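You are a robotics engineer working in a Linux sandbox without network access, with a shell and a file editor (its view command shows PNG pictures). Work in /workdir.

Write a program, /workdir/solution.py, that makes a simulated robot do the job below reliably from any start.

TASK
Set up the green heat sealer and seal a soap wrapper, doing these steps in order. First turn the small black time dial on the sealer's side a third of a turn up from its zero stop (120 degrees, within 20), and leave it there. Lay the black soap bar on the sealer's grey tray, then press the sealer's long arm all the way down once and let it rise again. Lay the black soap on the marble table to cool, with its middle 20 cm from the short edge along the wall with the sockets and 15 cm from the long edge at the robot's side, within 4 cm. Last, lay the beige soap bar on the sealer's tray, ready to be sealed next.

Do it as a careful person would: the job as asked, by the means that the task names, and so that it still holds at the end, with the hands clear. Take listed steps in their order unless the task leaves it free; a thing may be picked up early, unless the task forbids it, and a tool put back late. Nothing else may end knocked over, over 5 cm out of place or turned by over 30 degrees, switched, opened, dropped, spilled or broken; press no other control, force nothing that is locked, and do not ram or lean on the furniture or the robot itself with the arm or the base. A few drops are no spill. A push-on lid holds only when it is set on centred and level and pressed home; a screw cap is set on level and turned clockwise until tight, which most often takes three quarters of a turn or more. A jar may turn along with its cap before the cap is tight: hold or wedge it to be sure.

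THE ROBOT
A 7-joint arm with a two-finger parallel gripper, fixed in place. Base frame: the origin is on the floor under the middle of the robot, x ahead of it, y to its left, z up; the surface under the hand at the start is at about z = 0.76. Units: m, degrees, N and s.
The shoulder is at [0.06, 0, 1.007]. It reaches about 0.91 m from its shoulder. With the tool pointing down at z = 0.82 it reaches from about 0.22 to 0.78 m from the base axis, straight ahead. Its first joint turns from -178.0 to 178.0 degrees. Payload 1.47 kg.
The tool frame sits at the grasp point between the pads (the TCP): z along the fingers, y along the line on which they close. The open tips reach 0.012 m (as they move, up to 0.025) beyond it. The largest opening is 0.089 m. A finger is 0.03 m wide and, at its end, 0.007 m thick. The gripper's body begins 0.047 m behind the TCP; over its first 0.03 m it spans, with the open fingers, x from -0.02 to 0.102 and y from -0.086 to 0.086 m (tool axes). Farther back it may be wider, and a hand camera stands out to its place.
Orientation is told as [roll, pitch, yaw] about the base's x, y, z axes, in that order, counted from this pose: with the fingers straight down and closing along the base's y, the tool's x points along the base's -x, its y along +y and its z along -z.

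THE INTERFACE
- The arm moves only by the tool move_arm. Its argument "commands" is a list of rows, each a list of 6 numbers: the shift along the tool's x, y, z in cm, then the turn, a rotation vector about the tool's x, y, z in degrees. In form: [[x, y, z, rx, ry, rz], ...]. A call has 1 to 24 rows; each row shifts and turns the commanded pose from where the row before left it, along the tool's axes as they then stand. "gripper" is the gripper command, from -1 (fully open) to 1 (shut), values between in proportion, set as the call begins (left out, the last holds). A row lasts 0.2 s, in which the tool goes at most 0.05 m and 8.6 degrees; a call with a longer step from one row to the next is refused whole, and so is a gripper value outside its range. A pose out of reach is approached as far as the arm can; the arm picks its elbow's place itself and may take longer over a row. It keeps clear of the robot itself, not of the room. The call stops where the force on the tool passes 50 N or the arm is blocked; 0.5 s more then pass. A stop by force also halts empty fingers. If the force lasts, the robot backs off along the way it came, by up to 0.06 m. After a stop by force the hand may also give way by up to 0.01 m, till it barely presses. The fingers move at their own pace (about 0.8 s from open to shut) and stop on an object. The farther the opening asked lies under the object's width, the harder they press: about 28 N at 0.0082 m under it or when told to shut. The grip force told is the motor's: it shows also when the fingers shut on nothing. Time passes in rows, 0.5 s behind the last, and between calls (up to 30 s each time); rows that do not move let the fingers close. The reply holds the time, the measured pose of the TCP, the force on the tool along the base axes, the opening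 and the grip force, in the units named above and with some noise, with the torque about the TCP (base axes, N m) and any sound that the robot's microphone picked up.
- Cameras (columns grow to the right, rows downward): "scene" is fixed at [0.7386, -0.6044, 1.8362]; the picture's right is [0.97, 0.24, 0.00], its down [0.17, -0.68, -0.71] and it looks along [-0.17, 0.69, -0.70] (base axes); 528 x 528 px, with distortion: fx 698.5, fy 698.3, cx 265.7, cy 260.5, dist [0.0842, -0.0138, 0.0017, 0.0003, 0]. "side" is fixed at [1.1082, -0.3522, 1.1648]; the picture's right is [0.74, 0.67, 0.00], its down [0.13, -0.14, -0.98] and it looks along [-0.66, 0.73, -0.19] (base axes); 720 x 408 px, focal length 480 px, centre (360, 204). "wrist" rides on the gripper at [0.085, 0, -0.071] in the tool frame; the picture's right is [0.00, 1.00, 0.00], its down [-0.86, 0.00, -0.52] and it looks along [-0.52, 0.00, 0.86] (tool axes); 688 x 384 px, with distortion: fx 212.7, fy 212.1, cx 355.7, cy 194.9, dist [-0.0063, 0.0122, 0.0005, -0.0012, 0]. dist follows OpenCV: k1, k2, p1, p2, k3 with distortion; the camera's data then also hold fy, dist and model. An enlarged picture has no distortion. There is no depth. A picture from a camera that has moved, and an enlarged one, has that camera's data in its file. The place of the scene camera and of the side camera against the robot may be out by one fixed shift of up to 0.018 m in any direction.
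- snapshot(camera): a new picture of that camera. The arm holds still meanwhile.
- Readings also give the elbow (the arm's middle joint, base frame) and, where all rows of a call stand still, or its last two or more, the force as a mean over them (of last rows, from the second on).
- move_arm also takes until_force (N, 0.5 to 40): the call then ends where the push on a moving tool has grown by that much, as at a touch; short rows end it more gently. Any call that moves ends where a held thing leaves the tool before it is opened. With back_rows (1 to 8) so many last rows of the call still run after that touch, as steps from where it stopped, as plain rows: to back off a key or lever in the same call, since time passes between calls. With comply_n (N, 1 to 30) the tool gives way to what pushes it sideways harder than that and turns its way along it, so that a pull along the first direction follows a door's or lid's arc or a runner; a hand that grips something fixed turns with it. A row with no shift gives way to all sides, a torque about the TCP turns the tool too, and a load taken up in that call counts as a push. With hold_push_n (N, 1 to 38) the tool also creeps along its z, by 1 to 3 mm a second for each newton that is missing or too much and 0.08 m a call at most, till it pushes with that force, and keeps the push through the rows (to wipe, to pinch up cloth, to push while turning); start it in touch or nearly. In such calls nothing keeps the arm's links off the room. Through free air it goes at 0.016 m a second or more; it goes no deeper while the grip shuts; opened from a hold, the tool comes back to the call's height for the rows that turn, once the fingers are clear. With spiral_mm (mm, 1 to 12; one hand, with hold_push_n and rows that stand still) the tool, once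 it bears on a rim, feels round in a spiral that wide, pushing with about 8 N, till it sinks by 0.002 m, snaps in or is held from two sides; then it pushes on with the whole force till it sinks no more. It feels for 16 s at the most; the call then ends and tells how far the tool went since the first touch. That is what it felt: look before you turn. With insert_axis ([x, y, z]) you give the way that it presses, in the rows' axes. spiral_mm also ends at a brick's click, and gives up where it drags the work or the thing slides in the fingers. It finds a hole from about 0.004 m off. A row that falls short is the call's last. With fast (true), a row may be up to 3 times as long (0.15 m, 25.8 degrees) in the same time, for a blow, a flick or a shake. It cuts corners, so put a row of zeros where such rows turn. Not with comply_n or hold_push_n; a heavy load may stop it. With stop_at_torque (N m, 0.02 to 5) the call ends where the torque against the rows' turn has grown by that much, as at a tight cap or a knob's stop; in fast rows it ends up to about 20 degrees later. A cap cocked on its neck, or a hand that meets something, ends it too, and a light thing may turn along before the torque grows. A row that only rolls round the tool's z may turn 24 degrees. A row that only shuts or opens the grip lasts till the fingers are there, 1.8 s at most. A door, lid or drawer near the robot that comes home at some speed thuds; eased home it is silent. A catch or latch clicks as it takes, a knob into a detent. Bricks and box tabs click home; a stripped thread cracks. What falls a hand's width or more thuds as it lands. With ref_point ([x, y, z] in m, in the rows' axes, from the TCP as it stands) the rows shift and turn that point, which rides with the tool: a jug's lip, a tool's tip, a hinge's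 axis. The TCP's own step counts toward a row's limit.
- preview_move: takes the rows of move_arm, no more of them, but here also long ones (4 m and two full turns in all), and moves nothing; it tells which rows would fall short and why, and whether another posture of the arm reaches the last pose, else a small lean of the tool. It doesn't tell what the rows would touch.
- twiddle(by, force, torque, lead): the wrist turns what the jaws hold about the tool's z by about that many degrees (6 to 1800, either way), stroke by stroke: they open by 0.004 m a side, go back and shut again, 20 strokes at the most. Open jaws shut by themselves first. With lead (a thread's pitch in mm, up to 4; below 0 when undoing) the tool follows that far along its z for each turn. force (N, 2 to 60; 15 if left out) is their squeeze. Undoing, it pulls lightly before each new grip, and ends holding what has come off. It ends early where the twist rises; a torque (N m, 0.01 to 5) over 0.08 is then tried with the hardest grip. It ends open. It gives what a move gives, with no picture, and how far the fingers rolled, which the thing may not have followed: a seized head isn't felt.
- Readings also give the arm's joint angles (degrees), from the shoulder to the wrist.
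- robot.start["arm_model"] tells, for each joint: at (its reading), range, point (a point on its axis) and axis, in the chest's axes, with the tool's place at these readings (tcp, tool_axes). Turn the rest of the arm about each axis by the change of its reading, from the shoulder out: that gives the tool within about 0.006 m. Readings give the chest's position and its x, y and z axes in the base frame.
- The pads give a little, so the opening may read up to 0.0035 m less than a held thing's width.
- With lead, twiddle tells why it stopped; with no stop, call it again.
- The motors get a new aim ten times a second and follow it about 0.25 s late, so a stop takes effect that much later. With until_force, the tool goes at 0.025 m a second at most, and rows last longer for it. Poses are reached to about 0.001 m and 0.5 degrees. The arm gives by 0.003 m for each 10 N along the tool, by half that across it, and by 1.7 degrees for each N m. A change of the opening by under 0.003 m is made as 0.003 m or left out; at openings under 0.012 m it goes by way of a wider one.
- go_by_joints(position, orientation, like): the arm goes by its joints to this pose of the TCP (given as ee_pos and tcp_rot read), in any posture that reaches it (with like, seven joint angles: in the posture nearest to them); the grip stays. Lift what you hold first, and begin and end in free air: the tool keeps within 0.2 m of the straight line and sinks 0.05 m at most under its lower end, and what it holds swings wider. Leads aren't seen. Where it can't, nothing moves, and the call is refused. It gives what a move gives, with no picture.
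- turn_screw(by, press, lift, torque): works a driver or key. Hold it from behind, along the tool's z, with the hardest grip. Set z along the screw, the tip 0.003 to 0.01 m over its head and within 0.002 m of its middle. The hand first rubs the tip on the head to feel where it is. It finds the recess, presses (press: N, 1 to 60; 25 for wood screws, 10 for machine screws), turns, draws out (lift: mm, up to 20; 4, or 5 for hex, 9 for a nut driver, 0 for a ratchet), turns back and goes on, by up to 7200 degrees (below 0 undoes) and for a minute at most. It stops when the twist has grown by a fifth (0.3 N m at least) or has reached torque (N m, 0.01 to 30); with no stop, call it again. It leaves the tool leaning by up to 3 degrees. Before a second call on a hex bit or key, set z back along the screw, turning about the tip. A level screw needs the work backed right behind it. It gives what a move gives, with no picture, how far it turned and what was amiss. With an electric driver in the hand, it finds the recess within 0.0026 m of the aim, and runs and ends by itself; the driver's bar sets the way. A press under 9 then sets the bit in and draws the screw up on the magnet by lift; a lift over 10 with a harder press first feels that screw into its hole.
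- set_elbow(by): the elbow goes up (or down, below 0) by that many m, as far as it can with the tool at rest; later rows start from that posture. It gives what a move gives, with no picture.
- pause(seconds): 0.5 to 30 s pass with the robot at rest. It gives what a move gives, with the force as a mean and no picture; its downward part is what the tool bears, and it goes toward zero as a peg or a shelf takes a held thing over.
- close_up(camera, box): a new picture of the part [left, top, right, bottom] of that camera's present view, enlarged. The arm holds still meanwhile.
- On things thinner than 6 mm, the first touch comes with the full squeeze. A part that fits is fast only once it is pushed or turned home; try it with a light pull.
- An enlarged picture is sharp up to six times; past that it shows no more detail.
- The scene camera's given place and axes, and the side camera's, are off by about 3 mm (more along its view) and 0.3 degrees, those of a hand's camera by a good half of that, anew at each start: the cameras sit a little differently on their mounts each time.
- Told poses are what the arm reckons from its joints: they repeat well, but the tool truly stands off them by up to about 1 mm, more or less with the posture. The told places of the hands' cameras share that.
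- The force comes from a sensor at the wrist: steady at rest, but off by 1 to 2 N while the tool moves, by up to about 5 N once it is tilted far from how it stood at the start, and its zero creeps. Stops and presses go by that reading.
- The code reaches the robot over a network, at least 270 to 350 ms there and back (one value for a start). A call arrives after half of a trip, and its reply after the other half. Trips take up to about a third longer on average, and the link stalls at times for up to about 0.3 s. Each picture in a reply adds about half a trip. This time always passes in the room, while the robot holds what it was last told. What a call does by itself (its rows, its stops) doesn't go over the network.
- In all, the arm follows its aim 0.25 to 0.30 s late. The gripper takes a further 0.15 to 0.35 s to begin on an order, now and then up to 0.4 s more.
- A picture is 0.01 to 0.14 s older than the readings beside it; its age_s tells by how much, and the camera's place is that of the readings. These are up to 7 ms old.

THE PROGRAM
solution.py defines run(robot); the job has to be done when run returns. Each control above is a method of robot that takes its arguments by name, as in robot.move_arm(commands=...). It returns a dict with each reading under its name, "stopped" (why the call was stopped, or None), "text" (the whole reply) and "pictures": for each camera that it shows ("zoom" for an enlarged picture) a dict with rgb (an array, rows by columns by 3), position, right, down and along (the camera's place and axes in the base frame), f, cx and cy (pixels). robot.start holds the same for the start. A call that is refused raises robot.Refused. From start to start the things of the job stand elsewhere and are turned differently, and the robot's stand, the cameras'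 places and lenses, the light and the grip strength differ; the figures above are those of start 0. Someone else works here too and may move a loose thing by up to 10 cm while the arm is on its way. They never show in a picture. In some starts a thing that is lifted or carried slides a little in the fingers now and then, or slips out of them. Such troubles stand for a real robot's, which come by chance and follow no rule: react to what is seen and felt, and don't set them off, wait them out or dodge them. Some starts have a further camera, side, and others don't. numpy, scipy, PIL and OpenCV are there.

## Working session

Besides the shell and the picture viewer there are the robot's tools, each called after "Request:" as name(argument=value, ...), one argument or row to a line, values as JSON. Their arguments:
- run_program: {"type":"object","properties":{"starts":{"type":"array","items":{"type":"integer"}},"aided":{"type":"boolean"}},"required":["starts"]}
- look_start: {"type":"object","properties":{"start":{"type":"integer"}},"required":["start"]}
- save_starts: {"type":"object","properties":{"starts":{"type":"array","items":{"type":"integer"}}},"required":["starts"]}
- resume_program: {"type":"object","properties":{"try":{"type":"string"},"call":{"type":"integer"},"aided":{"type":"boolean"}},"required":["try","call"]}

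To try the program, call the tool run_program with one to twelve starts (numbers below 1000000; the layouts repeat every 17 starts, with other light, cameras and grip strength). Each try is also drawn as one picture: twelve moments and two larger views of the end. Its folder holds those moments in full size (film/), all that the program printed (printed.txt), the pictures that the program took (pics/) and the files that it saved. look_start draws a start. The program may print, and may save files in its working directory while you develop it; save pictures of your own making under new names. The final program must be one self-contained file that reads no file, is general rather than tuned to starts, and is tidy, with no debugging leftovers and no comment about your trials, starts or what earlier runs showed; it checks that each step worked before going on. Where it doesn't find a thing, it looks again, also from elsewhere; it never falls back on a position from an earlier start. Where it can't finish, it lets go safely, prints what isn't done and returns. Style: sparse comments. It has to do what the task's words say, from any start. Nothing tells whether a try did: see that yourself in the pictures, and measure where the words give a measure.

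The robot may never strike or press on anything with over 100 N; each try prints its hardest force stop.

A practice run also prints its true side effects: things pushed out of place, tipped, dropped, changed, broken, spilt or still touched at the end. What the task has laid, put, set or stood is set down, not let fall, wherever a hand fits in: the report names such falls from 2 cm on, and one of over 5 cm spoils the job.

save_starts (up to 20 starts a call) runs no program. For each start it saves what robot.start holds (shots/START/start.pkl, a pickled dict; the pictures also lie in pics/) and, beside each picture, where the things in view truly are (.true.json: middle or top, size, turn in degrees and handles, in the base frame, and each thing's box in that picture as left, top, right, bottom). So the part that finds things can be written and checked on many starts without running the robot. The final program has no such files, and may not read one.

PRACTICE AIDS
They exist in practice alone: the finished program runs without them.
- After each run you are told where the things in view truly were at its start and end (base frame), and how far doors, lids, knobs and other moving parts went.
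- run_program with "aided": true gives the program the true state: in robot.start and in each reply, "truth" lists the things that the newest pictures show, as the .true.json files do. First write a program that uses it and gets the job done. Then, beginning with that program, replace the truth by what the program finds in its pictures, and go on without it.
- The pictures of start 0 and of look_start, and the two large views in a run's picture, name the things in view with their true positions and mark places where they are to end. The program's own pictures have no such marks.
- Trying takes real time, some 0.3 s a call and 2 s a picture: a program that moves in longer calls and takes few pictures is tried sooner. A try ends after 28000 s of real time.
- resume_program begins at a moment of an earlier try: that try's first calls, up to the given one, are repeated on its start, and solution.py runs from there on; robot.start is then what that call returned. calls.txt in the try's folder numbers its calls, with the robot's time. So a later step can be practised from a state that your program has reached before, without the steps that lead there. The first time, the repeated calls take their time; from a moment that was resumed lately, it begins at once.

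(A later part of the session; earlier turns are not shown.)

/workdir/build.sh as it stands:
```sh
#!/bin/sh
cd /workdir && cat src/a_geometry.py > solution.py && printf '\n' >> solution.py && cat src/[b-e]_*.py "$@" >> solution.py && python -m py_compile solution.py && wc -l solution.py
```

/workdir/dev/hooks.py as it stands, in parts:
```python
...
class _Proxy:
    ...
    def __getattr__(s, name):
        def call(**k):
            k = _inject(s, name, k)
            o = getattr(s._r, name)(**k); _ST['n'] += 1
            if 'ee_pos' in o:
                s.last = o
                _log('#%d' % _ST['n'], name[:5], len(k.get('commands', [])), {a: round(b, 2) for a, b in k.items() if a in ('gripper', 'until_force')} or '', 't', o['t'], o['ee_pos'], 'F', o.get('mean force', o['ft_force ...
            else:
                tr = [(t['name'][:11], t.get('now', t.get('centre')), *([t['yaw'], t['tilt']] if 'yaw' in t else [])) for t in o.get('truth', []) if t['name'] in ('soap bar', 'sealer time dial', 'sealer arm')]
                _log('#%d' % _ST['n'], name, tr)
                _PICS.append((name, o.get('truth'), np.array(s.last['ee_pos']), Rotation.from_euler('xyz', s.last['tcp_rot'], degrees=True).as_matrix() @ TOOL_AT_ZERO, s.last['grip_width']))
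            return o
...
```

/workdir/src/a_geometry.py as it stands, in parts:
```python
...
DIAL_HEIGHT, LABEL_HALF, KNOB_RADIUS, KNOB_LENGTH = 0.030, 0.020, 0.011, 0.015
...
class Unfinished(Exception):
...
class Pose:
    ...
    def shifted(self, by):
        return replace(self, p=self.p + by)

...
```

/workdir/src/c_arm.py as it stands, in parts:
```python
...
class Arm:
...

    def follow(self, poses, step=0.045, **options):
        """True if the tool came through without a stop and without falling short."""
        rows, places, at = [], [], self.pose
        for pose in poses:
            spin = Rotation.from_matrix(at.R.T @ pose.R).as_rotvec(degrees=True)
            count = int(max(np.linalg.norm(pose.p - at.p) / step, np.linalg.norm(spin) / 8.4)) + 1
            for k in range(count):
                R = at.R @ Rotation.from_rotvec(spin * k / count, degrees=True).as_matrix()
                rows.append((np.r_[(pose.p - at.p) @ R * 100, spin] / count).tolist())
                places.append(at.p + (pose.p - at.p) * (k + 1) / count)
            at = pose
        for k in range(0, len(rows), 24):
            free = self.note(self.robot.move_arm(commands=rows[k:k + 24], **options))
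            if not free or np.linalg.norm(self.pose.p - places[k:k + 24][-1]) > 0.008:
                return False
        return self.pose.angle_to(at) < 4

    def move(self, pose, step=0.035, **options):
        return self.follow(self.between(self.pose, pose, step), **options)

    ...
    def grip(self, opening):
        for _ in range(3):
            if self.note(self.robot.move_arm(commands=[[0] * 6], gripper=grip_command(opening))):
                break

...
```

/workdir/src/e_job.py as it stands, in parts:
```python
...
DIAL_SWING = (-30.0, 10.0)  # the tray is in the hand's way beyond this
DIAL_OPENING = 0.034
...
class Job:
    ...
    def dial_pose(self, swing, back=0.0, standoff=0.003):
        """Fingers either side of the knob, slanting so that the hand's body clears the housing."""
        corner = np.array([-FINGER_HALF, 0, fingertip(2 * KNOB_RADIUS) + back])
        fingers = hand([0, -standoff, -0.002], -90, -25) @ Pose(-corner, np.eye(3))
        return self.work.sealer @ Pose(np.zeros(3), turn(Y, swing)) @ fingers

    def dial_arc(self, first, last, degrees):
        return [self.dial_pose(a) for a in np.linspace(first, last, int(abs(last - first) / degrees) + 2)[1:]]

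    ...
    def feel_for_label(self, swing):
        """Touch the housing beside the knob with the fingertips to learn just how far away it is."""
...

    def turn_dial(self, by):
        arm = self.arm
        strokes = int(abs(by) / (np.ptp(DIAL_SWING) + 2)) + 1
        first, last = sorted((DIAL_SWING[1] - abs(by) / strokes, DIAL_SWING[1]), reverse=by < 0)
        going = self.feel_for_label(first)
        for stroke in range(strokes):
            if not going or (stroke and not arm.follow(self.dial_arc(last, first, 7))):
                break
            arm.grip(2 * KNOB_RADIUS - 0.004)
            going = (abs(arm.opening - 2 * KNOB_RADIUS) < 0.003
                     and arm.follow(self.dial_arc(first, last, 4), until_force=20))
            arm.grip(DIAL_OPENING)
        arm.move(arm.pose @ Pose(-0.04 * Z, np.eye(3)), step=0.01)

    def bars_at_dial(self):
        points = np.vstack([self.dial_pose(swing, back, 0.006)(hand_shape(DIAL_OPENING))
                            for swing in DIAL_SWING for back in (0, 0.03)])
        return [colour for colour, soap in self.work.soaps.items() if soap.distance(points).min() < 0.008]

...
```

```bash
cd /workdir && cat src/b_vision.py
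```

```text
# ------------------------------------------------------------------ vision

class Picture:
    """A wrist picture in log colours (brightness, red over green, green over blue)."""

    def __init__(self, data, tool, opening):
        self.eye = np.array(data["position"], float)
        self.axes = np.array([data["right"], data["down"], data["along"]], float)
        self.focal = np.array([data["f"], data.get("fy", data["f"])], float)
        self.centre = np.array([data["cx"], data["cy"]], float)
        self.dist = np.zeros(5) if data.get("dist") is None else np.array(data["dist"], float)
        log = np.log(cv2.GaussianBlur(np.asarray(data["rgb"], np.float32), (0, 0), 0.7) + 4)
        self.colours = np.dstack([log.mean(2), log[..., 0] - log[..., 1], log[..., 1] - log[..., 2]])
        self.size = np.array(log.shape[1::-1])
        self.open_view = np.full(log.shape[:2], 255, np.uint8)
        for part in finger_boxes(opening):
            fill(self.open_view, self.project((tool @ part.grown(0.003)).corners()), 0)

    def project(self, points):
        c = (np.asarray(points) - self.eye) @ self.axes.T
        x, y = np.moveaxis(c[..., :2] / np.maximum(c[..., 2:], 1e-3), -1, 0)
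        k1, k2, p1, p2, k3 = self.dist
        r2 = np.minimum(x * x + y * y, 4.0)
        gain = 1 + r2 * (k1 + r2 * (k2 + r2 * k3))
        skew = np.clip([x * y, x * x, y * y], -4, 4)
        x = x * gain + 2 * p1 * skew[0] + p2 * (r2 + 2 * skew[1])
        y = y * gain + 2 * p2 * skew[0] + p1 * (r2 + 2 * skew[2])
        return np.clip(np.stack([x, y], -1) * self.focal + self.centre, -2e4, 2e4)


class Sheet:
    """A picture resampled on the x-y plane of a frame."""

    def __init__(self, picture, frame, size, step):
        self.eye, self.frame, self.step = picture.eye, frame, step
        self.middle = np.round(np.array(size) / step / 2)
        u, v = np.meshgrid(*[np.arange(-m, m + 1) * step for m in self.middle])
        self.points = frame(np.dstack([u, v, 0 * u]))
        pixels = picture.project(self.points).astype(np.float32)
        self.colours = cv2.remap(picture.colours, pixels, None, cv2.INTER_LINEAR,
                                 borderMode=cv2.BORDER_REPLICATE)
        self.seen = cv2.remap(picture.open_view, pixels, None, cv2.INTER_NEAREST) > 0

    @classmethod
    def facing(cls, picture, point, size, step):
        normal = unit(point - picture.eye)
        u = unit(np.cross(picture.axes[1] + 0.3 * picture.axes[0], normal))
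        frame = Pose(point, np.column_stack([u, np.cross(normal, u), normal]))
        return cls(picture, frame, (size, size), step)

    def pixels(self, points):
        eye = (self.eye - self.frame.p) @ self.frame.R
        rays = (points - self.eye) @ self.frame.R
        scale = np.abs(eye[2]) / np.maximum(-np.sign(eye[2]) * rays[:, 2:], 1e-3)
        return np.clip((eye[:2] + rays[:, :2] * scale) / self.step + self.middle, -2e4, 2e4)

    def paint(self, shapes):
        """Class map of convex shapes, given as (class, points) from back to front."""
        classes = np.zeros(self.seen.shape, np.uint8)
        for value, points in shapes:
            fill(classes, self.pixels(points), value)
        return classes


def fill(image, pixels, value):
    hull = cv2.convexHull(np.round(pixels * 16).astype(np.int32))
    cv2.fillConvexPoly(image, hull, value, cv2.LINE_8, 4)


def ramp(values, zero, one):
    return np.clip((values - zero) / (one - zero), 0, 1)


def maximise(score, start, steps):
    start, steps = np.array(start, float), np.array(steps, float)
    for scale in (1.0, 0.3):
        simplex = np.vstack([np.zeros(len(start)), scale * np.eye(len(start))])
        best = minimize(lambda d: -score(start + d * steps), simplex[0], method="Nelder-Mead",
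                        options={"initial_simplex": simplex, "xatol": 0.02, "fatol": 1e-4})
        start = start + best.x * steps
    return start, -best.fun


def overlap(mask, evidence, seen):
    """Soft intersection over union of a painted mask and a map of evidence from 0 to 1."""
    mask = mask & seen
    common = evidence[mask].sum()
    return common / (np.count_nonzero(mask) + evidence[seen].sum() - common + 1e-6)


def marble_colour(picture, point):
    sheet = Sheet(picture, level(point), (0.25, 0.45), 0.005)
    return np.median(sheet.colours[sheet.seen], axis=0)


def greenness(sheet, marble):
    light, red, yellow = np.moveaxis(sheet.colours - marble, -1, 0)
    return ramp(red, -0.10, -0.22) * ramp(light, -2.0, -1.6) * ramp(yellow, -0.22, -0.16)


def sealer_match(sheet, evidence, sealer, angle=LEVER_RAISED):
    shapes = [(1, sealer(part.grown(-ROUNDING).corners())) if name in ("housing", "cheeks", "lever")
              else (0, sealer(part.corners())) for name, part in sealer_boxes(angle).items()]
    return overlap(sheet.paint(shapes) > 0, evidence, sheet.seen)


def find_sealer(picture, marble, guess=None):
    """Fit the sealer's outline to the green in a picture; returns its frame and the match."""
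    middle = np.array([0.09, 0.04, 0.05])
    if guess is None:
        wide = Sheet(picture, level([0.6, 0, TABLE_Z + DIAL_HEIGHT + middle[2]]), (1.2, 1.8), 0.005)
        green = ((greenness(wide, marble) > 0.5) & wide.seen).astype(np.uint8)
        count, blobs, stats, _ = cv2.connectedComponentsWithStats(green)
        if count < 2:
            return None, 0.0
        spot = wide.points[blobs == 1 + np.argmax(stats[1:, cv2.CC_STAT_AREA])].mean(0)
        yaws = range(-180, 180, 30)
    else:
        spot, yaws = guess(middle), [bearing(guess.R[:, 0])]
    sheet = Sheet.facing(picture, spot, 0.6, 0.004 if guess is None else 0.002)
    evidence = greenness(sheet, marble)

    def frame(v):
        return level([v[0], v[1], spot[2]], v[2]) @ level(-middle)

    def score(v):
        return sealer_match(sheet, evidence, frame(v))

    starts = sorted(([*spot[:2], yaw] for yaw in yaws), key=score)[-4:]
    v, match = max((maximise(score, s, [0.02, 0.02, 10]) for s in starts), key=lambda r: r[1])
    return frame(v), match


def lever_angle(picture, marble, sealer):
    sheet = Sheet.facing(picture, sealer([0.1, 0.04, 0.07]), 0.6, 0.002)
    evidence = greenness(sheet, marble)
    return max(range(0, 28), key=lambda angle: sealer_match(sheet, evidence, sealer, angle))


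def knob_outline():
    rings = ((KNOB_RADIUS, 0.0005), (KNOB_RADIUS, KNOB_LENGTH - 0.0035), (KNOB_RADIUS - 0.0015, KNOB_LENGTH))
    return np.array([turn(Y, a) @ [0, -depth, radius] for radius, depth in rings for a in range(0, 360, 10)])


def find_dial(picture, marble, sealer):
    """Refine the sealer's place on the dial's white label and black knob."""
    label = np.array([[x, -0.0005, z] for x in (-LABEL_HALF, LABEL_HALF) for z in (-LABEL_HALF, LABEL_HALF)])
    knob = knob_outline()
    housing = sealer_boxes()["housing"].corners()
    match = 0.0
    for size, step, stride in ((0.10, 0.0008, 0.005), (0.06, 0.00025, 0.001)):
        sheet = Sheet.facing(picture, sealer.p, size, step)
        green = greenness(sheet, marble)
        light = sheet.colours[..., 0] - np.median(sheet.colours[..., 0][green >= green.max() / 2])
        white, black = ramp(light, 0.0, 0.4) * (1 - green), ramp(light, -0.2, -0.55) * (1 - green)
        evidence = np.stack([np.full_like(green, 0.45), green, white, black]) * sheet.seen
        rows, columns = np.indices(green.shape)

        def frame(v, base=sealer):
            return base.shifted(sheet.frame.R @ v)

        def score(v):
            at = frame(v)
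            classes = sheet.paint([(1, at(housing)), (2, at(label)), (3, at(knob))])
            return evidence[classes, rows, columns].sum() / (sheet.seen.sum() + 1)

        v, _ = maximise(score, [0, 0, 0], [stride, stride, 2 * stride])
        sealer = frame(v)
        classes = sheet.paint([(2, sealer(label)), (3, sealer(knob))])
        match = min(e[(classes == k) & sheet.seen].sum() / np.count_nonzero(classes == k)
                    for k, e in ((2, white), (3, black)))
    return sealer, match


def read_pointer(picture, sealer):
    """The white mark's angle, clockwise from straight up, or None."""
    face = sealer @ Pose(np.array([0, -KNOB_LENGTH, 0]), np.column_stack([X, Z, -Y]))
    sheet = Sheet(picture, face, (0.03, 0.03), 0.0002)
    u, v = np.moveaxis(face.inverse()(sheet.points)[..., :2], -1, 0)
    disc = np.hypot(u, v) < 0.8 * KNOB_RADIUS
    light = sheet.colours[..., 0]
    mark = disc & (light > np.median(light[disc]) + 0.6)
    count, blobs, stats, _ = cv2.connectedComponentsWithStats(mark.astype(np.uint8))
    if count < 2:
        return None
    mark = blobs == 1 + np.argmax(stats[1:, cv2.CC_STAT_AREA])
    if not 8e-6 < mark.sum() * sheet.step ** 2 < 4e-5:
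        return None
    spots = np.array([v[mark], u[mark]])
    axis = np.linalg.eigh(np.cov(spots))[1][:, 1]
    return bearing(axis * np.sign(axis @ spots.mean(1)))


def find_corner(picture, sealer):
    """Frame at the table's corner, x along the wall and y toward it, from the two edges; or None."""
    def near_edge(yaw):
        sheet = Sheet(picture, level(sealer([-0.35, -0.25, -DIAL_HEIGHT]), yaw), (0.5, 0.8), 0.002)
        light, seen = sheet.colours[..., 0], sheet.seen
        rise = ramp(light[:, 4:] - light[:, :-4], 0.2, 0.8) * (seen[:, 4:] & seen[:, :-4])
        lengths = cv2.GaussianBlur(rise.sum(0)[None] * sheet.step, (7, 1), 0)[0]
        offset = (np.argmax(lengths) + 2 - sheet.middle[0]) * sheet.step
        return lengths @ lengths, lengths.max(), sheet.frame @ level([offset, 0, 0])

    yaw = bearing(sealer.R[:, 0])
    for spread in (np.arange(-15, 16, 1.5), np.arange(-1, 1.1, 0.25)):
        yaw = max(yaw + spread, key=lambda a: near_edge(a)[0])
    _, length, edge = near_edge(yaw)

    # The marble is brighter and warmer than the gap behind it.
    sheet = Sheet(picture, edge @ level([0.15, 0.37, 0]), (0.26, 0.36), 0.002)
    warmth = sheet.colours @ [1, 0, 2]
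    drops = np.median((warmth[:-5] - warmth[5:]) * (sheet.seen[:-5] & sheet.seen[5:]), axis=1)
    if length < 0.22 or drops.max() < 0.15:
        return None
    return sheet.frame @ level([-0.15, (np.argmax(drops) + 2.5 - sheet.middle[1]) * sheet.step, 0])


def soapness(sheet, marble, colour):
    """Evidence from 0 to 1 for the soap's bare ends, against their surroundings."""
    light, red, yellow = np.moveaxis(sheet.colours - marble, -1, 0)
    if colour == "black":
        kernel = np.ones((2 * round(0.03 / sheet.step) + 1,) * 2, np.uint8)
        light = np.minimum(light, 0.1)
        dip = cv2.morphologyEx(light, cv2.MORPH_BLACKHAT, kernel)
        return ramp(dip, 0.35, 0.85) * ramp(np.abs(red), 0.2, 0.12) * sheet.seen
    tint = yellow - np.abs(red - 0.01)
    plain = sheet.seen & (np.abs(tint) < 0.05)
    reach = 0.05 / sheet.step
    size = (2 * round(reach) + 1,) * 2
    around = cv2.blur(tint * plain, size) / (cv2.blur(plain.astype(np.float32), size) + 0.05)
    return ramp(tint - around, 0.02, 0.07) * ramp(red, 0.11, 0.07) * ramp(light, -1.2, -0.9) * sheet.seen


def soap_spots(sheet, evidence, count):
    """The likeliest (place, yaw) of two bare ends with a paper band between them."""
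    best, best_yaw = np.full(evidence.shape, -1.0, np.float32), np.zeros(evidence.shape)
    middle = round(0.03 / sheet.step)
    for yaw in range(0, 180, 15):
        R = turn(Z, yaw)[:2, :2] / sheet.step
        kernel = np.zeros((2 * middle + 1,) * 2, np.float32)
        fill(kernel, SIGNS[::2, :2] * [0.007, 0.022] @ R.T + middle, 1)
        ends = cv2.filter2D(evidence.astype(np.float32), -1, kernel / kernel.sum())

        def at(x, y):
            return np.roll(ends, -np.round(R @ [x, y]).astype(int)[::-1], (0, 1))

        beside = sum(at(x, y) for x in (-0.03, 0.03) for y in (-0.056, 0.056)) / 4
        score = np.minimum(at(0.03, 0), at(-0.03, 0)) - ends - 0.5 * beside
        best_yaw[score > best] = yaw
        best = np.maximum(best, score)
    spots = []
    while len(spots) < count and best.max() > 0.15:
        row, column = np.unravel_index(np.argmax(best), best.shape)
        spots.append((sheet.points[row, column], best_yaw[row, column] + bearing(sheet.frame.R[:, 0])))
        cv2.circle(best, (int(column), int(row)), round(0.04 / sheet.step), -1, -1)
    return spots


def rounded(lo, hi, radius=0.003):
    part = box(lo, hi)
    return np.vstack([part(SIGNS * (part.half - radius * (1 - axis))) for axis in (X, Y, Z)])


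PAPER, ENDS = 1, (2, 3)
SOAP_SLABS = [(ENDS[0], rounded(-SOAP / 2, [-BAND / 2, *SOAP[1:] / 2])),
              (ENDS[1], rounded([BAND / 2, *-SOAP[1:] / 2], SOAP / 2)),
              (PAPER, box([-BAND / 2, *-SOAP[1:] / 2], [BAND / 2, *SOAP[1:] / 2]).corners())]


def widened(mask, cells):
    return cv2.dilate(mask.astype(np.uint8), np.ones((2 * cells + 1,) * 2, np.uint8)) > 0


def soap_match(sheet, evidence, classes, colour):
    """How well a painted bar explains the picture, from 0 to 1."""
    light = sheet.colours[..., 0]
    bare, paper = (classes > PAPER) & sheet.seen, (classes == PAPER) & sheet.seen
    if not paper.any() or min(evidence[classes == end].sum() for end in ENDS) <= 0.12 * bare.sum():
        return 0.0
    shown = np.count_nonzero(bare | paper) / np.count_nonzero(classes)
    match = overlap(bare, evidence, sheet.seen & widened(classes, 6)) * ramp(shown, 0.6, 0.9)
    contrast = np.median(light[paper]) - np.median(light[bare])
    if colour != "black":
        return match * ramp(contrast, -0.3, -0.1)

    # Bare marble between two dark things looks like the band, but has no print on it.
    ink = cv2.morphologyEx(light, cv2.MORPH_BLACKHAT, np.ones((11, 11), np.uint8))[~widened(~paper, 6)]
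    printed = ramp(np.percentile(ink, 85), 0.012, 0.028) if ink.size else 0.0
    return match * ramp(contrast, 0.3, 0.6) * (0.7 + 0.3 * printed)


def fit_soap(picture, marble, colour, spot, yaw, floor):
    """Fit the bar lying flat, standing on an edge or resting askew; returns its box and the match."""
    sheet = Sheet.facing(picture, np.array([*spot[:2], floor + SOAP[2] / 2]), 0.17, 0.001)
    evidence = soapness(sheet, marble, colour)
    near = np.linalg.norm(sheet.points - sheet.frame.p, axis=-1) < 0.075

    def painted(pose):
        slabs = [(kind, pose(points)) for kind, points in SOAP_SLABS]
        return sheet.paint(sorted(slabs, key=lambda slab: -np.linalg.norm(slab[1].mean(0) - sheet.eye)))

    def fitted(pose_of, start, steps):
        v, _ = maximise(lambda v: overlap(painted(pose_of(v)) > PAPER, evidence, sheet.seen & near), start, steps)
        return pose_of(v), soap_match(sheet, evidence, painted(pose_of(v)), colour)

    def resting(height, tipped):
        return fitted(lambda v: Pose(np.array([v[0], v[1], floor + height / 2]), turn(Z, v[2]) @ tipped),
                      [*spot[:2], yaw], [0.006, 0.006, 8])

    flat, match = resting(SOAP[2], np.eye(3))
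    pose = flat
    if match < 0.72:
        def askew(v):
            R = flat.R @ Rotation.from_rotvec(v[3:], degrees=True).as_matrix()
            p = flat.p + sheet.frame.R @ v[:3]
            lowest = np.abs(R[2]) @ SOAP / 2
            return Pose(np.array([*p[:2], np.clip(p[2], floor + lowest, floor + lowest + 0.035)]), R)

        others = [resting(SOAP[1], turn(X, 90)), fitted(askew, np.zeros(6), [0.004, 0.004, -0.015, 20, 20, 5])]
        pose, match = max([(flat, match)] + [(p, m - 0.08) for p, m in others], key=lambda r: r[1])
    return Box(pose.p, pose.R, SOAP / 2), match


def find_soap(picture, marble, colour, sealer):
    """The best match for a bar on the table or on the tray, as (box, match)."""
    table, tray = sealer.p[2] - DIAL_HEIGHT, sealer((TRAY_LO + TRAY_HI) / 2)
    tray[2] = sealer.p[2] + TRAY_HI[2]
    found = (None, 0.0)
    for middle, size in (([0.52, 0.05, table], (0.8, 1.0)), (tray, (0.26, 0.26))):
        sheet = Sheet(picture, level(middle + SOAP[2] * Z), size, 0.002)
        for spot, yaw in soap_spots(sheet, soapness(sheet, marble, colour), 2):
            local = sealer.inverse()(spot)[:2]
            if np.all((local > TRAY_LO[:2]) & (local < TRAY_HI[:2])) == (middle is tray):
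                found = max(found, fit_soap(picture, marble, colour, spot, yaw, middle[2]), key=lambda r: r[1])
    return found


class Relief:
    """Whatever a mask on a sheet shows, taken to stand out of that plane by a given height."""

    def __init__(self, sheet, mask, height):
        self.sheet, self.height = sheet, height
        mask = cv2.morphologyEx((mask & sheet.seen).astype(np.uint8), cv2.MORPH_OPEN, np.ones((2, 2), np.uint8))
        mask = cv2.morphologyEx(mask, cv2.MORPH_CLOSE, np.ones((9, 9), np.uint8))
        self.gaps = np.minimum(cv2.distanceTransform(1 - mask, cv2.DIST_L2, 3) * sheet.step, 1.0)

    def distance(self, points):
        local = self.sheet.frame.inverse()(points)
        cells = np.round(local[:, :2] / self.sheet.step + self.sheet.middle).astype(int)
        inside = np.clip(cells, 0, 2 * self.sheet.middle.astype(int))
        gaps = self.gaps[inside[:, 1], inside[:, 0]] + np.linalg.norm(cells - inside, axis=1) * self.sheet.step
        return np.hypot(gaps, np.maximum(local[:, 2] - self.height, 0))


def find_clutter(picture, marble, corner, known):
    """Things on the table other than the known boxes."""
    sheet = Sheet(picture, corner @ level([0.36, -0.41, 0]), (0.70, 0.80), 0.003)
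    light, red, yellow = np.moveaxis(cv2.blur(sheet.colours - marble, (2, 2)), -1, 0)
    texture = cv2.morphologyEx(light, cv2.MORPH_GRADIENT, np.ones((3, 3), np.uint8))
    odd = (np.hypot(red, yellow) > 0.1) | (texture > 0.3)
    explained = sheet.paint([(1, part.grown(0.008).corners()) for part in known]) > 0
    return Relief(sheet, odd & ~explained, CLUTTER_HEIGHT)


def find_plugs(picture, corner):
    """Dark plugs and cords on the wall."""
    wall = corner @ Pose(np.array([0.35, WALL_GAP, 0.17]), np.column_stack([X, Z, -Y]))
    sheet = Sheet(picture, wall, (0.70, 0.28), 0.003)
    dip = cv2.morphologyEx(sheet.colours[..., 0], cv2.MORPH_BLACKHAT, np.ones((35, 35), np.uint8))
    return Relief(sheet, dip > 0.6, PLUG_DEPTH)
```

```bash
cd /workdir && ls runs dev && sed -n 1,75p runs/011_start8/dev.log | cut -c1-210
```

```text
dev:
base.py
brief.py
e1.py
e2.py
e3.py
exp_press.py
held.py
hooks.py
m1.png
m2.png
m3.png
mont.py
stats.py
t1.py
t10.py
t11.py
t12.py
t13.py
t14.py
t2.py
t3.py
t4.py
t5.py
t6.py
t7.py
t8.py
t9.py
util.py
vis.py

runs:
002_start0
003_start0
004_start0
005_start1
005_start10
005_start11
005_start12
005_start2
005_start3
005_start4
005_start5
005_start6
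005_start7
005_start8
005_start9
006_start0
007_start0
008_start0
008_start1
009_start11
009_start12
009_start2
009_start3
009_start4
009_start5
009_start6
009_start7
010_start12
010_start13
010_start2
010_start3
010_start6
010_start7
011_start10
011_start11
011_start14
011_start15
011_start16
011_start5
011_start8
011_start9
> survey 
  #1 move_ 3 {'gripper': -1} t 1.4 [0.4695, 0.031, 1.2006] F [-0.1, 0.4, -0.2] w 0.0888 q [90, -24, -62, 85, -22, 106, -144]  
  #2 go_by 0  t 5.3 [0.4697, 0.0301, 1.1996] F [0.3, 0.1, 0.2] w 0.0888 q [4, -21, 0, 104, -1, 82, 5]  
  #3 snapshot [('sealer time', 0.0), ('soap bar', [0.396, 0.109, 0.772], 159.0, 0), ('sealer arm', 22.0), ('soap bar', [0.459, -0.089, 0.772], -83.0, 0)]
  < find_sealer  (<[0.6749 0.2507 0.79  ] h-0.0 t-0.0 l0.0>, 0.9227)
  < find_corner  <[0.2747 0.4001 0.76  ] h-0.3 t-0.0 l0.0>
  < find_soap ['black'] (<[0.4    0.1098 0.772 ] h159.0 t-0.0 l0.0>, 0.8166)
  < find_soap ['beige'] (<[ 0.4631 -0.0901  0.772 ] h96.9 t-0.0 l0.0>, 0.8084)
> set_dial 
  > inspect_sealer 
    > travel <[0.6548 0.1207 1.15  ] h-0.0 t32.0 l0.0>
      #4 move_ 9 {'gripper': -1.0} t 9.6 [0.6546, 0.1209, 1.1496] F [0.4, 0.4, -0.5] w 0.0888 q [7, 2, 7, 97, -10, 50, 18]  
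    #5 snapshot [('sealer time', 0.0), ('soap bar', [0.396, 0.109, 0.772], 159.0, 0), ('sealer arm', 22.0), ('soap bar', [0.459, -0.089, 0.772], -83.0, 0)]
    < find_sealer  (<[0.674  0.2488 0.79  ] h0.0 t-0.0 l0.0>, 0.9068)
    < find_soap ['black'] (<[0.4154 0.1112 0.7953] h161.6 t-13.1 l2.3>, 0.6907)
    < find_soap ['beige'] (None, 0.0000)
    < lever_angle  22
  < inspect_sealer  ({black:<[0.4154 0.1112 0.7953] h161.6 t-13.1 l2.3>}, 22)
  > travel <[0.6748 0.1728 0.913 ] h-90.0 t-25.0 l0.0> 0.0460
    #6 move_ 17 {'gripper': -0.03} t 15.0 [0.6749, 0.1723, 0.9132] F [0.1, -0.1, 0.2] w 0.046 q [3, 33, 6, 84, 24, 62, 87]  
  > read_dial 0.1200
    #7 move_ 1 {'gripper': -0.03} t 16.1 [0.6757, 0.1733, 0.9133] F [0.1, -0.3, 0.1] w 0.046 q [3, 33, 6, 84, 24, 61, 87]  
    #8 snapshot [('sealer time', 0.0), ('soap bar', [0.396, 0.109, 0.772], 159.0, 0), ('sealer arm', 22.0), ('soap bar', [0.459, -0.089, 0.772], -83.0, 0)]
    < find_soap ['black'] (None, 0.0000)
    < find_soap ['beige'] (None, 0.0000)
    #9 close_up [('sealer time', 0.0), ('soap bar', [0.396, 0.109, 0.772], 159.0, 0), ('sealer arm', 22.0), ('soap bar', [0.459, -0.089, 0.772], -83.0, 0)]
    < find_dial  (<[0.6689 0.2477 0.7908] h-0.0 t-0.0 l0.0>, 0.8856)
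    < read_pointer  -119.6707
  < read_dial  0.3293
  > read_dial 0.0450
    #10 move_ 3 {'gripper': -0.03} t 19.0 [0.6684, 0.201, 0.8458] F [0.4, 0.0, 0.5] w 0.046 q [6, 37, 7, 88, 26, 52, 86]  
    #11 snapshot [('sealer time', 0.0), ('soap bar', [0.396, 0.109, 0.772], 159.0, 0), ('sealer arm', 22.0), ('soap bar', [0.459, -0.089, 0.772], -83.0, 0)]
    < find_soap ['black'] (None, 0.0000)
    < find_soap ['beige'] (None, 0.0000)
    #12 close_up [('sealer time', 0.0), ('soap bar', [0.396, 0.109, 0.772], 159.0, 0), ('sealer arm', 22.0), ('soap bar', [0.459, -0.089, 0.772], -83.0, 0)]
    < find_dial  (<[0.6687 0.2475 0.791 ] h-0.0 t-0.0 l0.0>, 0.8900)
    < read_pointer  -120.4310
  < read_dial  -0.4310
  > turn_dial 120.4310
    > feel_for_label -30.1437
      #13 move_ 6 {'gripper': 0.24} t 22.7 [0.642, 0.198, 0.8338] F [-0.9, -0.2, 0.0] w 0.034 q [-9, 28, 31, 119, 53, 3, 46]  
      #14 move_ 11 {'until_force': 6} t 25.8 [0.6624, 0.2135, 0.8032] F [0.0, -0.1, -0.4] w 0.034 q [-6, 36, 31, 113, 52, 0, 45]  
      #15 move_ 23 {'until_force': 2.5} t 30.9 [0.6621, 0.2254, 0.8034] F [0.1, -0.5, 0.1] w 0.034 q [-4, 37, 30, 112, 52, -1, 46]  stopped in row 21: the force on the tool changed by as much as was asked; the 
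      #16 move_ 1  t 32.1 [0.6619, 0.2227, 0.802] F [0.0, 0.0, -0.2] w 0.034 q [-4, 37, 30, 112, 52, 0, 46]  
    < feel_for_label  True
    #17 move_ 1 {'gripper': 0.6} t 33.8 [0.6631, 0.2225, 0.8032] F [1.55, 0.28, 0.13] w 0.0221 q [-5, 37, 30, 112, 52, 0, 46]  
    #18 move_ 11 {'until_force': 20} t 36.9 [0.6728, 0.2222, 0.8058] F [9.1, 2.4, -0.3] w 0.0221 q [10, 49, 2, 74, 28, 64, 90]  
    #19 move_ 1 {'gripper': 0.24} t 38.8 [0.6728, 0.2222, 0.8057] F [0.26, 0.04, 0.56] w 0.034 q [10, 49, 2, 74, 28, 64, 90]  
    #20 move_ 6  t 40.9 [0.6581, 0.2219, 0.8016] F [0.2, -0.4, 0.4] w 0.034 q [-3, 36, 28, 112, 55, 2, 44]  
    #21 move_ 1 {'gripper': 0.6} t 42.4 [0.6621, 0.222, 0.8051] F [3.36, 0.43, 1.47] w 0.0216 q [-3, 36, 28, 112, 55, 1, 44]  
    #22 move_ 11 {'until_force': 20} t 45.5 [0.673, 0.2222, 0.8072] F [10.3, 1.1, 3.4] w 0.0216 q [11, 49, 1, 74, 29, 64, 90]  
    #23 move_ 1 {'gripper': 0.24} t 47.8 [0.6731, 0.2222, 0.8072] F [0.13, -0.23, 0.4] w 0.0336 q [11, 49, 1, 74, 29, 64, 90]  
    #24 move_ 6  t 49.9 [0.6583, 0.2226, 0.8] F [4.0, 0.0, 1.8] w 0.0345 q [-1, 36, 26, 112, 56, 2, 44]  
    #25 move_ 1 {'gripper': 0.6} t 52.0 [0.6625, 0.2223, 0.8046] F [8.73, 0.5, 4.52] w 0.0221 q [-1, 36, 26, 111, 57, 2, 43]  
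    #26 move_ 11 {'until_force': 20} t 55.1 [0.6729, 0.222, 0.8065] F [12.7, 1.4, 6.1] w 0.0221 q [12, 49, 0, 74, 30, 64, 89]  
    #27 move_ 1 {'gripper': 0.24} t 56.9 [0.673, 0.2219, 0.8064] F [0.04, -0.29, 0.35] w 0.0336 q [12, 49, 0, 74, 30, 64, 89]  
    #28 move_ 4  t 58.6 [0.6708, 0.2063, 0.8329] F [0.2, -0.4, 1.0] w 0.0336 q [10, 48, 0, 72, 28, 70, 90]  
  > read_dial 0.0450
    #29 move_ 2 {'gripper': -0.03} t 60.4 [0.6689, 0.2036, 0.8459] F [0.0, -0.1, 0.4] w 0.0455 q [12, 38, 0, 88, 31, 54, 83]  
    #30 snapshot [('sealer time', 31.3), ('soap bar', [0.396, 0.109, 0.772], 159.0, 0), ('sealer arm', 22.0), ('soap bar', [0.459, -0.089, 0.772], -83.0, 0)]
    < find_soap ['black'] (None, 0.0000)
    < find_soap ['beige'] (None, 0.0000)
    #31 close_up [('sealer time', 31.3), ('soap bar', [0.396, 0.109, 0.772], 159.0, 0), ('sealer arm', 22.0), ('soap bar', [0.459, -0.089, 0.772], -83.0, 0)]
    < find_dial  (<[0.6686 0.2476 0.791 ] h-0.0 t-0.0 l0.0>, 0.8860)
    < read_pointer  -89.5401
  < read_dial  30.4599
  > turn_dial 89.5401
    > feel_for_label -19.8467
      #32 move_ 4 {'gripper': 0.24} t 63.8 [0.6511, 0.1975, 0.8375] F [0.0, -0.4, 0.2] w 0.0336 q [9, 27, 8, 112, 45, 22, 61]  
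      #33 move_ 10 {'until_force': 6} t 66.6 [0.6644, 0.2152, 0.8038] F [0.2, -0.3, 0.0] w 0.0336 q [10, 34, 9, 107, 46, 20, 61]  
      #34 move_ 21 {'until_force': 2.5} t 71.6 [0.6648, 0.2256, 0.8039] F [-0.4, -1.2, -0.1] w 0.0336 q [12, 34, 8, 106, 45, 19, 62]  stopped in row 21: the force on the tool changed by as much as was asked; th
      #35 move_ 1  t 72.7 [0.6637, 0.2225, 0.804] F [-0.1, -0.2, -0.1] w 0.0336 q [11, 34, 9, 107, 46, 19, 62]  
    < feel_for_label  True
    #36 move_ 1 {'gripper': 0.6} t 74.1 [0.665, 0.2224, 0.8049] F [1.68, 0.11, 0.26] w 0.0221 q [11, 34, 8, 107, 46, 19, 62]  
    #37 move_ 8 {'until_force': 20} t 76.6 [0.6729, 0.2222, 0.8059] F [5.8, 0.6, 2.3] w 0.0221 q [12, 49, -1, 73, 30, 65, 89]  
```

```bash
cd /workdir && python - <<'EOF'
import re
p='src/c_arm.py'; s=open(p).read()
s=s.replace('''    def follow(self, poses, step=0.045, **options):
        """True if the tool came through without a stop and without falling short."""
        rows, places, at = [], [], self.pose
''','''    def follow(self, poses, step=0.045, aimed=None, **options):
        """True if the tool came through without a stop and without falling short.

        `aimed` is the pose last commanded, to count from where a load holds the tool off it.
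        """
        rows, places, at = [], [], aimed or self.pose
''')
open(p,'w').write(s)
p='src/e_job.py'; s=open(p).read()
old=s[s.index("    def turn_dial(self, by):"):s.index("    def bars_at_dial(self):")]
new='''    def stroke(self, first, last):
        """Grip the knob, centre on it by how the hand is drawn aside, turn it and let go."""
        arm, work, aimed = self.arm, self.work, self.dial_pose(first)
        arm.grip(2 * KNOB_RADIUS - 0.008)
        turned = abs(arm.opening - 2 * KNOB_RADIUS) < 0.004
        if turned:
            closing = aimed.R[:, 1]
            work.sealer = work.sealer.shifted(closing * (closing @ (arm.pose.p - aimed.p)))
            turned = arm.follow(self.dial_arc(first, last, 4), aimed=aimed, until_force=20)
        arm.grip(DIAL_OPENING)
        return turned

    def turn_dial(self, by):
        arm = self.arm
        strokes = int(abs(by) / (np.ptp(DIAL_SWING) + 2)) + 1
        first, last = sorted((DIAL_SWING[1] - abs(by) / strokes, DIAL_SWING[1]), reverse=by < 0)
        going = self.feel_for_label(first) and self.stroke(first, last)
        for _ in range(strokes - 1):
            going = (going and arm.follow(self.dial_arc(last, first, 7), aimed=self.dial_pose(last))
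                     and self.stroke(first, last))
        arm.move(arm.pose @ Pose(-0.04 * Z, np.eye(3)), step=0.01)

'''
s=s.replace(old,new)
open(p,'w').write(s)
p='dev/hooks.py'; s=open(p).read()
s=s.replace("'w', o['grip_width'], 'q'","'w', o['grip_width'], o['grip_force'], 'q'")
open(p,'w').write(s)
EOF
cat > dev/dialonly.py <<'EOF'
def _stop(self, *a): raise Unfinished('dial only')
Job.load = _stop
EOF
./build.sh dev/hooks.py dev/dialonly.py
```

```text
1293 solution.py
```

Request:
run_program(
  starts=[8,9,5,10],
  aided=true,
)

```text
start 8: the program ran to its end; ended at 64 s after 32 calls; force stops 0; side effects: none; picture: runs/012_start8/film.png
truly, at the start (base frame, m): sealer time dial middle [0.67, 0.242, 0.79], turned to 0.0 degrees (shut 0.0, open 240.0); soap bar middle [0.396, 0.109, 0.772], turned 159.0 degrees; sealer tray top [0.805, 0.221, 0.818], turned 0.0 degrees; sealer arm middle [0.793, 0.29, 0.912], turned to 22.0 degrees (shut 22.0, open 0.0); marble table top [0.85, -0.565, 0.76], turned -90.0 degrees; soap bar middle [0.459, -0.089, 0.772], turned -83.0 degrees
truly, at the end (base frame, m): sealer time dial middle [0.67, 0.242, 0.79], turned to 117.2 degrees (shut 0.0, open 240.0); soap bar middle [0.396, 0.109, 0.772], turned 159.0 degrees; sealer tray top [0.805, 0.221, 0.818], turned 0.0 degrees; sealer arm middle [0.793, 0.29, 0.912], turned to 22.0 degrees (shut 22.0, open 0.0); soap bar middle [0.459, -0.089, 0.772], turned -83.0 degrees; heat sealer middle [0.775, 0.212, 0.81], turned 0.0 degrees; zip pouch middle [0.765, 0.025, 0.776], turned -86.0 degrees; heat sealer cord middle [0.573, 0.372, 0.804]; heat sealer plug middle [0.565, 0.408, 0.93], turned 0.0 degrees; parcel scale tare button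 middle [0.914, -0.045, 0.779], slid to -0.0 (shut 0.0, open 0.002); zip pouch middle [0.65, -0.13, 0.776], turned -8.0 degrees; parcel scale middle [1.0, 0.01, 0.769], turned -90.0 degrees; label printer plug middle [1.04, 0.408, 0.93], turned 0.0 degrees
truly, parts that move: sealer time dial turns from 0 (shut) to 240 (open) degrees: 0 at the start, 0 to 117.2 on the way, 117.2 at the end; sealer arm turns from 22 (shut) to 0 (open) degrees: 22 at the start, 22 to 22 on the way, 22 at the end; parcel scale tare button slides from 0 (shut) to 2 (open) mm: -0 at the start, -0 to -0 on the way, -0 at the end
Stopped: dial only. Not done: lay the black soap on the tray; press the sealer's arm; lay the black soap out to cool; lay the beige soap on the tray; check that both soaps are in place.

start 9: the program ran to its end; ended at 67 s after 32 calls; force stops 0; side effects: none; picture: runs/012_start9/film.png
truly, at the start (base frame, m): sealer time dial middle [0.62, 0.292, 0.79], turned to 0.0 degrees (shut 0.0, open 240.0); soap bar middle [0.453, 0.036, 0.772], turned 156.0 degrees; sealer tray top [0.755, 0.271, 0.818], turned 0.0 degrees; sealer arm middle [0.743, 0.34, 0.912], turned to 22.0 degrees (shut 22.0, open 0.0); marble table top [0.8, -0.515, 0.76], turned -90.0 degrees; soap bar middle [0.33, 0.132, 0.772], turned 62.0 degrees; heat sealer plug middle [0.515, 0.458, 0.93], turned 0.0 degrees
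truly, at the end (base frame, m): sealer time dial middle [0.62, 0.292, 0.79], turned to 121.4 degrees (shut 0.0, open 240.0); soap bar middle [0.453, 0.036, 0.772], turned 156.0 degrees; sealer tray top [0.755, 0.271, 0.818], turned 0.0 degrees; sealer arm middle [0.743, 0.34, 0.912], turned to 22.0 degrees (shut 22.0, open 0.0); soap bar middle [0.33, 0.132, 0.772], turned 62.0 degrees; heat sealer middle [0.725, 0.262, 0.81], turned 0.0 degrees; zip pouch middle [0.715, 0.075, 0.776], turned -86.0 degrees; heat sealer cord middle [0.523, 0.422, 0.804]; heat sealer plug middle [0.515, 0.458, 0.93], turned 0.0 degrees; parcel scale tare button middle [0.864, 0.005, 0.779], slid to -0.0 (shut 0.0, open 0.002); zip pouch middle [0.6, -0.08, 0.776], turned -8.0 degrees; parcel scale middle [0.95, 0.06, 0.769], turned -90.0 degrees; label printer plug middle [0.99, 0.458, 0.93], turned 0.0 degrees
truly, parts that move: sealer time dial turns from 0 (shut) to 240 (open) degrees: 0 at the start, 0 to 121.4 on the way, 121.4 at the end; sealer arm turns from 22 (shut) to 0 (open) degrees: 22 at the start, 22 to 22 on the way, 22 at the end; parcel scale tare button slides from 0 (shut) to 2 (open) mm: -0 at the start, -0 to -0 on the way, -0 at the end
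Stopped: dial only. Not done: lay the black soap on the tray; press the sealer's arm; lay the black soap out to cool; lay the beige soap on the tray; check that both soaps are in place.

start 5: the program ran to its end; ended at 62 s after 32 calls; force stops 0; side effects: none; picture: runs/012_start5/film.png
truly, at the start (base frame, m): sealer time dial middle [0.62, 0.292, 0.79], turned to 0.0 degrees (shut 0.0, open 240.0); soap bar middle [0.385, -0.092, 0.772], turned 1.0 degrees; sealer tray top [0.755, 0.271, 0.818], turned 0.0 degrees; sealer arm middle [0.743, 0.34, 0.912], turned to 22.0 degrees (shut 22.0, open 0.0); marble table top [0.8, -0.515, 0.76], turned -90.0 degrees; soap bar middle [0.48, 0.018, 0.772], turned -177.0 degrees
truly, at the end (base frame, m): sealer time dial middle [0.62, 0.292, 0.79], turned to 120.8 degrees (shut 0.0, open 240.0); soap bar middle [0.385, -0.092, 0.772], turned 1.0 degrees; sealer tray top [0.755, 0.271, 0.818], turned 0.0 degrees; sealer arm middle [0.743, 0.34, 0.912], turned to 22.0 degrees (shut 22.0, open 0.0); soap bar middle [0.48, 0.018, 0.772], turned -177.0 degrees; heat sealer middle [0.725, 0.262, 0.81], turned 0.0 degrees; zip pouch middle [0.715, 0.075, 0.776], turned -86.0 degrees; heat sealer cord middle [0.523, 0.422, 0.804]; heat sealer plug middle [0.515, 0.458, 0.93], turned 0.0 degrees; parcel scale tare button middle [0.864, 0.005, 0.779], slid to -0.0 (shut 0.0, open 0.002); zip pouch middle [0.6, -0.08, 0.776], turned -8.0 degrees; parcel scale middle [0.95, 0.06, 0.769], turned -90.0 degrees; label printer plug middle [0.99, 0.458, 0.93], turned 0.0 degrees
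truly, parts that move: sealer time dial turns from 0 (shut) to 240 (open) degrees: 0 at the start, 0 to 120.8 on the way, 120.8 at the end; sealer arm turns from 22 (shut) to 0 (open) degrees: 22 at the start, 22 to 22 on the way, 22 at the end; parcel scale tare button slides from 0 (shut) to 2 (open) mm: -0 at the start, -0 to -0 on the way, -0 at the end
Stopped: dial only. Not done: lay the black soap on the tray; press the sealer's arm; lay the black soap out to cool; lay the beige soap on the tray; check that both soaps are in place.

start 10: the program ran to its end; ended at 65 s after 32 calls; force stops 0; side effects: none; picture: runs/012_start10/film.png
truly, at the start (base frame, m): sealer time dial middle [0.62, 0.192, 0.79], turned to 0.0 degrees (shut 0.0, open 240.0); soap bar middle [0.414, -0.138, 0.772], turned -117.0 degrees; sealer tray top [0.755, 0.171, 0.818], turned 0.0 degrees; sealer arm middle [0.743, 0.24, 0.912], turned to 22.0 degrees (shut 22.0, open 0.0); marble table top [0.8, -0.615, 0.76], turned -90.0 degrees; soap bar middle [0.316, 0.008, 0.772], turned 122.0 degrees; heat sealer plug middle [0.515, 0.358, 0.93], turned 0.0 degrees
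truly, at the end (base frame, m): sealer time dial middle [0.62, 0.192, 0.79], turned to 120.1 degrees (shut 0.0, open 240.0); soap bar middle [0.414, -0.138, 0.772], turned -117.0 degrees; sealer tray top [0.755, 0.171, 0.818], turned 0.0 degrees; sealer arm middle [0.743, 0.24, 0.912], turned to 22.0 degrees (shut 22.0, open 0.0); soap bar middle [0.316, 0.008, 0.772], turned 122.0 degrees; heat sealer middle [0.725, 0.162, 0.81], turned 0.0 degrees; zip pouch middle [0.715, -0.025, 0.776], turned -86.0 degrees; heat sealer cord middle [0.523, 0.322, 0.804]; heat sealer plug middle [0.515, 0.358, 0.93], turned 0.0 degrees; parcel scale tare button middle [0.864, -0.095, 0.779], slid to -0.0 (shut 0.0, open 0.002); zip pouch middle [0.6, -0.18, 0.776], turned -8.0 degrees; parcel scale middle [0.95, -0.04, 0.769], turned -90.0 degrees; label printer plug middle [0.99, 0.358, 0.93], turned 0.0 degrees
truly, parts that move: sealer time dial turns from 0 (shut) to 240 (open) degrees: 0 at the start, 0 to 120.1 on the way, 120.1 at the end; sealer arm turns from 22 (shut) to 0 (open) degrees: 22 at the start, 22 to 22 on the way, 22 at the end; parcel scale tare button slides from 0 (shut) to 2 (open) mm: -0 at the start, -0 to -0 on the way, -0 at the end
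Stopped: dial only. Not done: lay the black soap on the tray; press the sealer's arm; lay the black soap out to cool; lay the beige soap on the tray; check that both soaps are in place.
```

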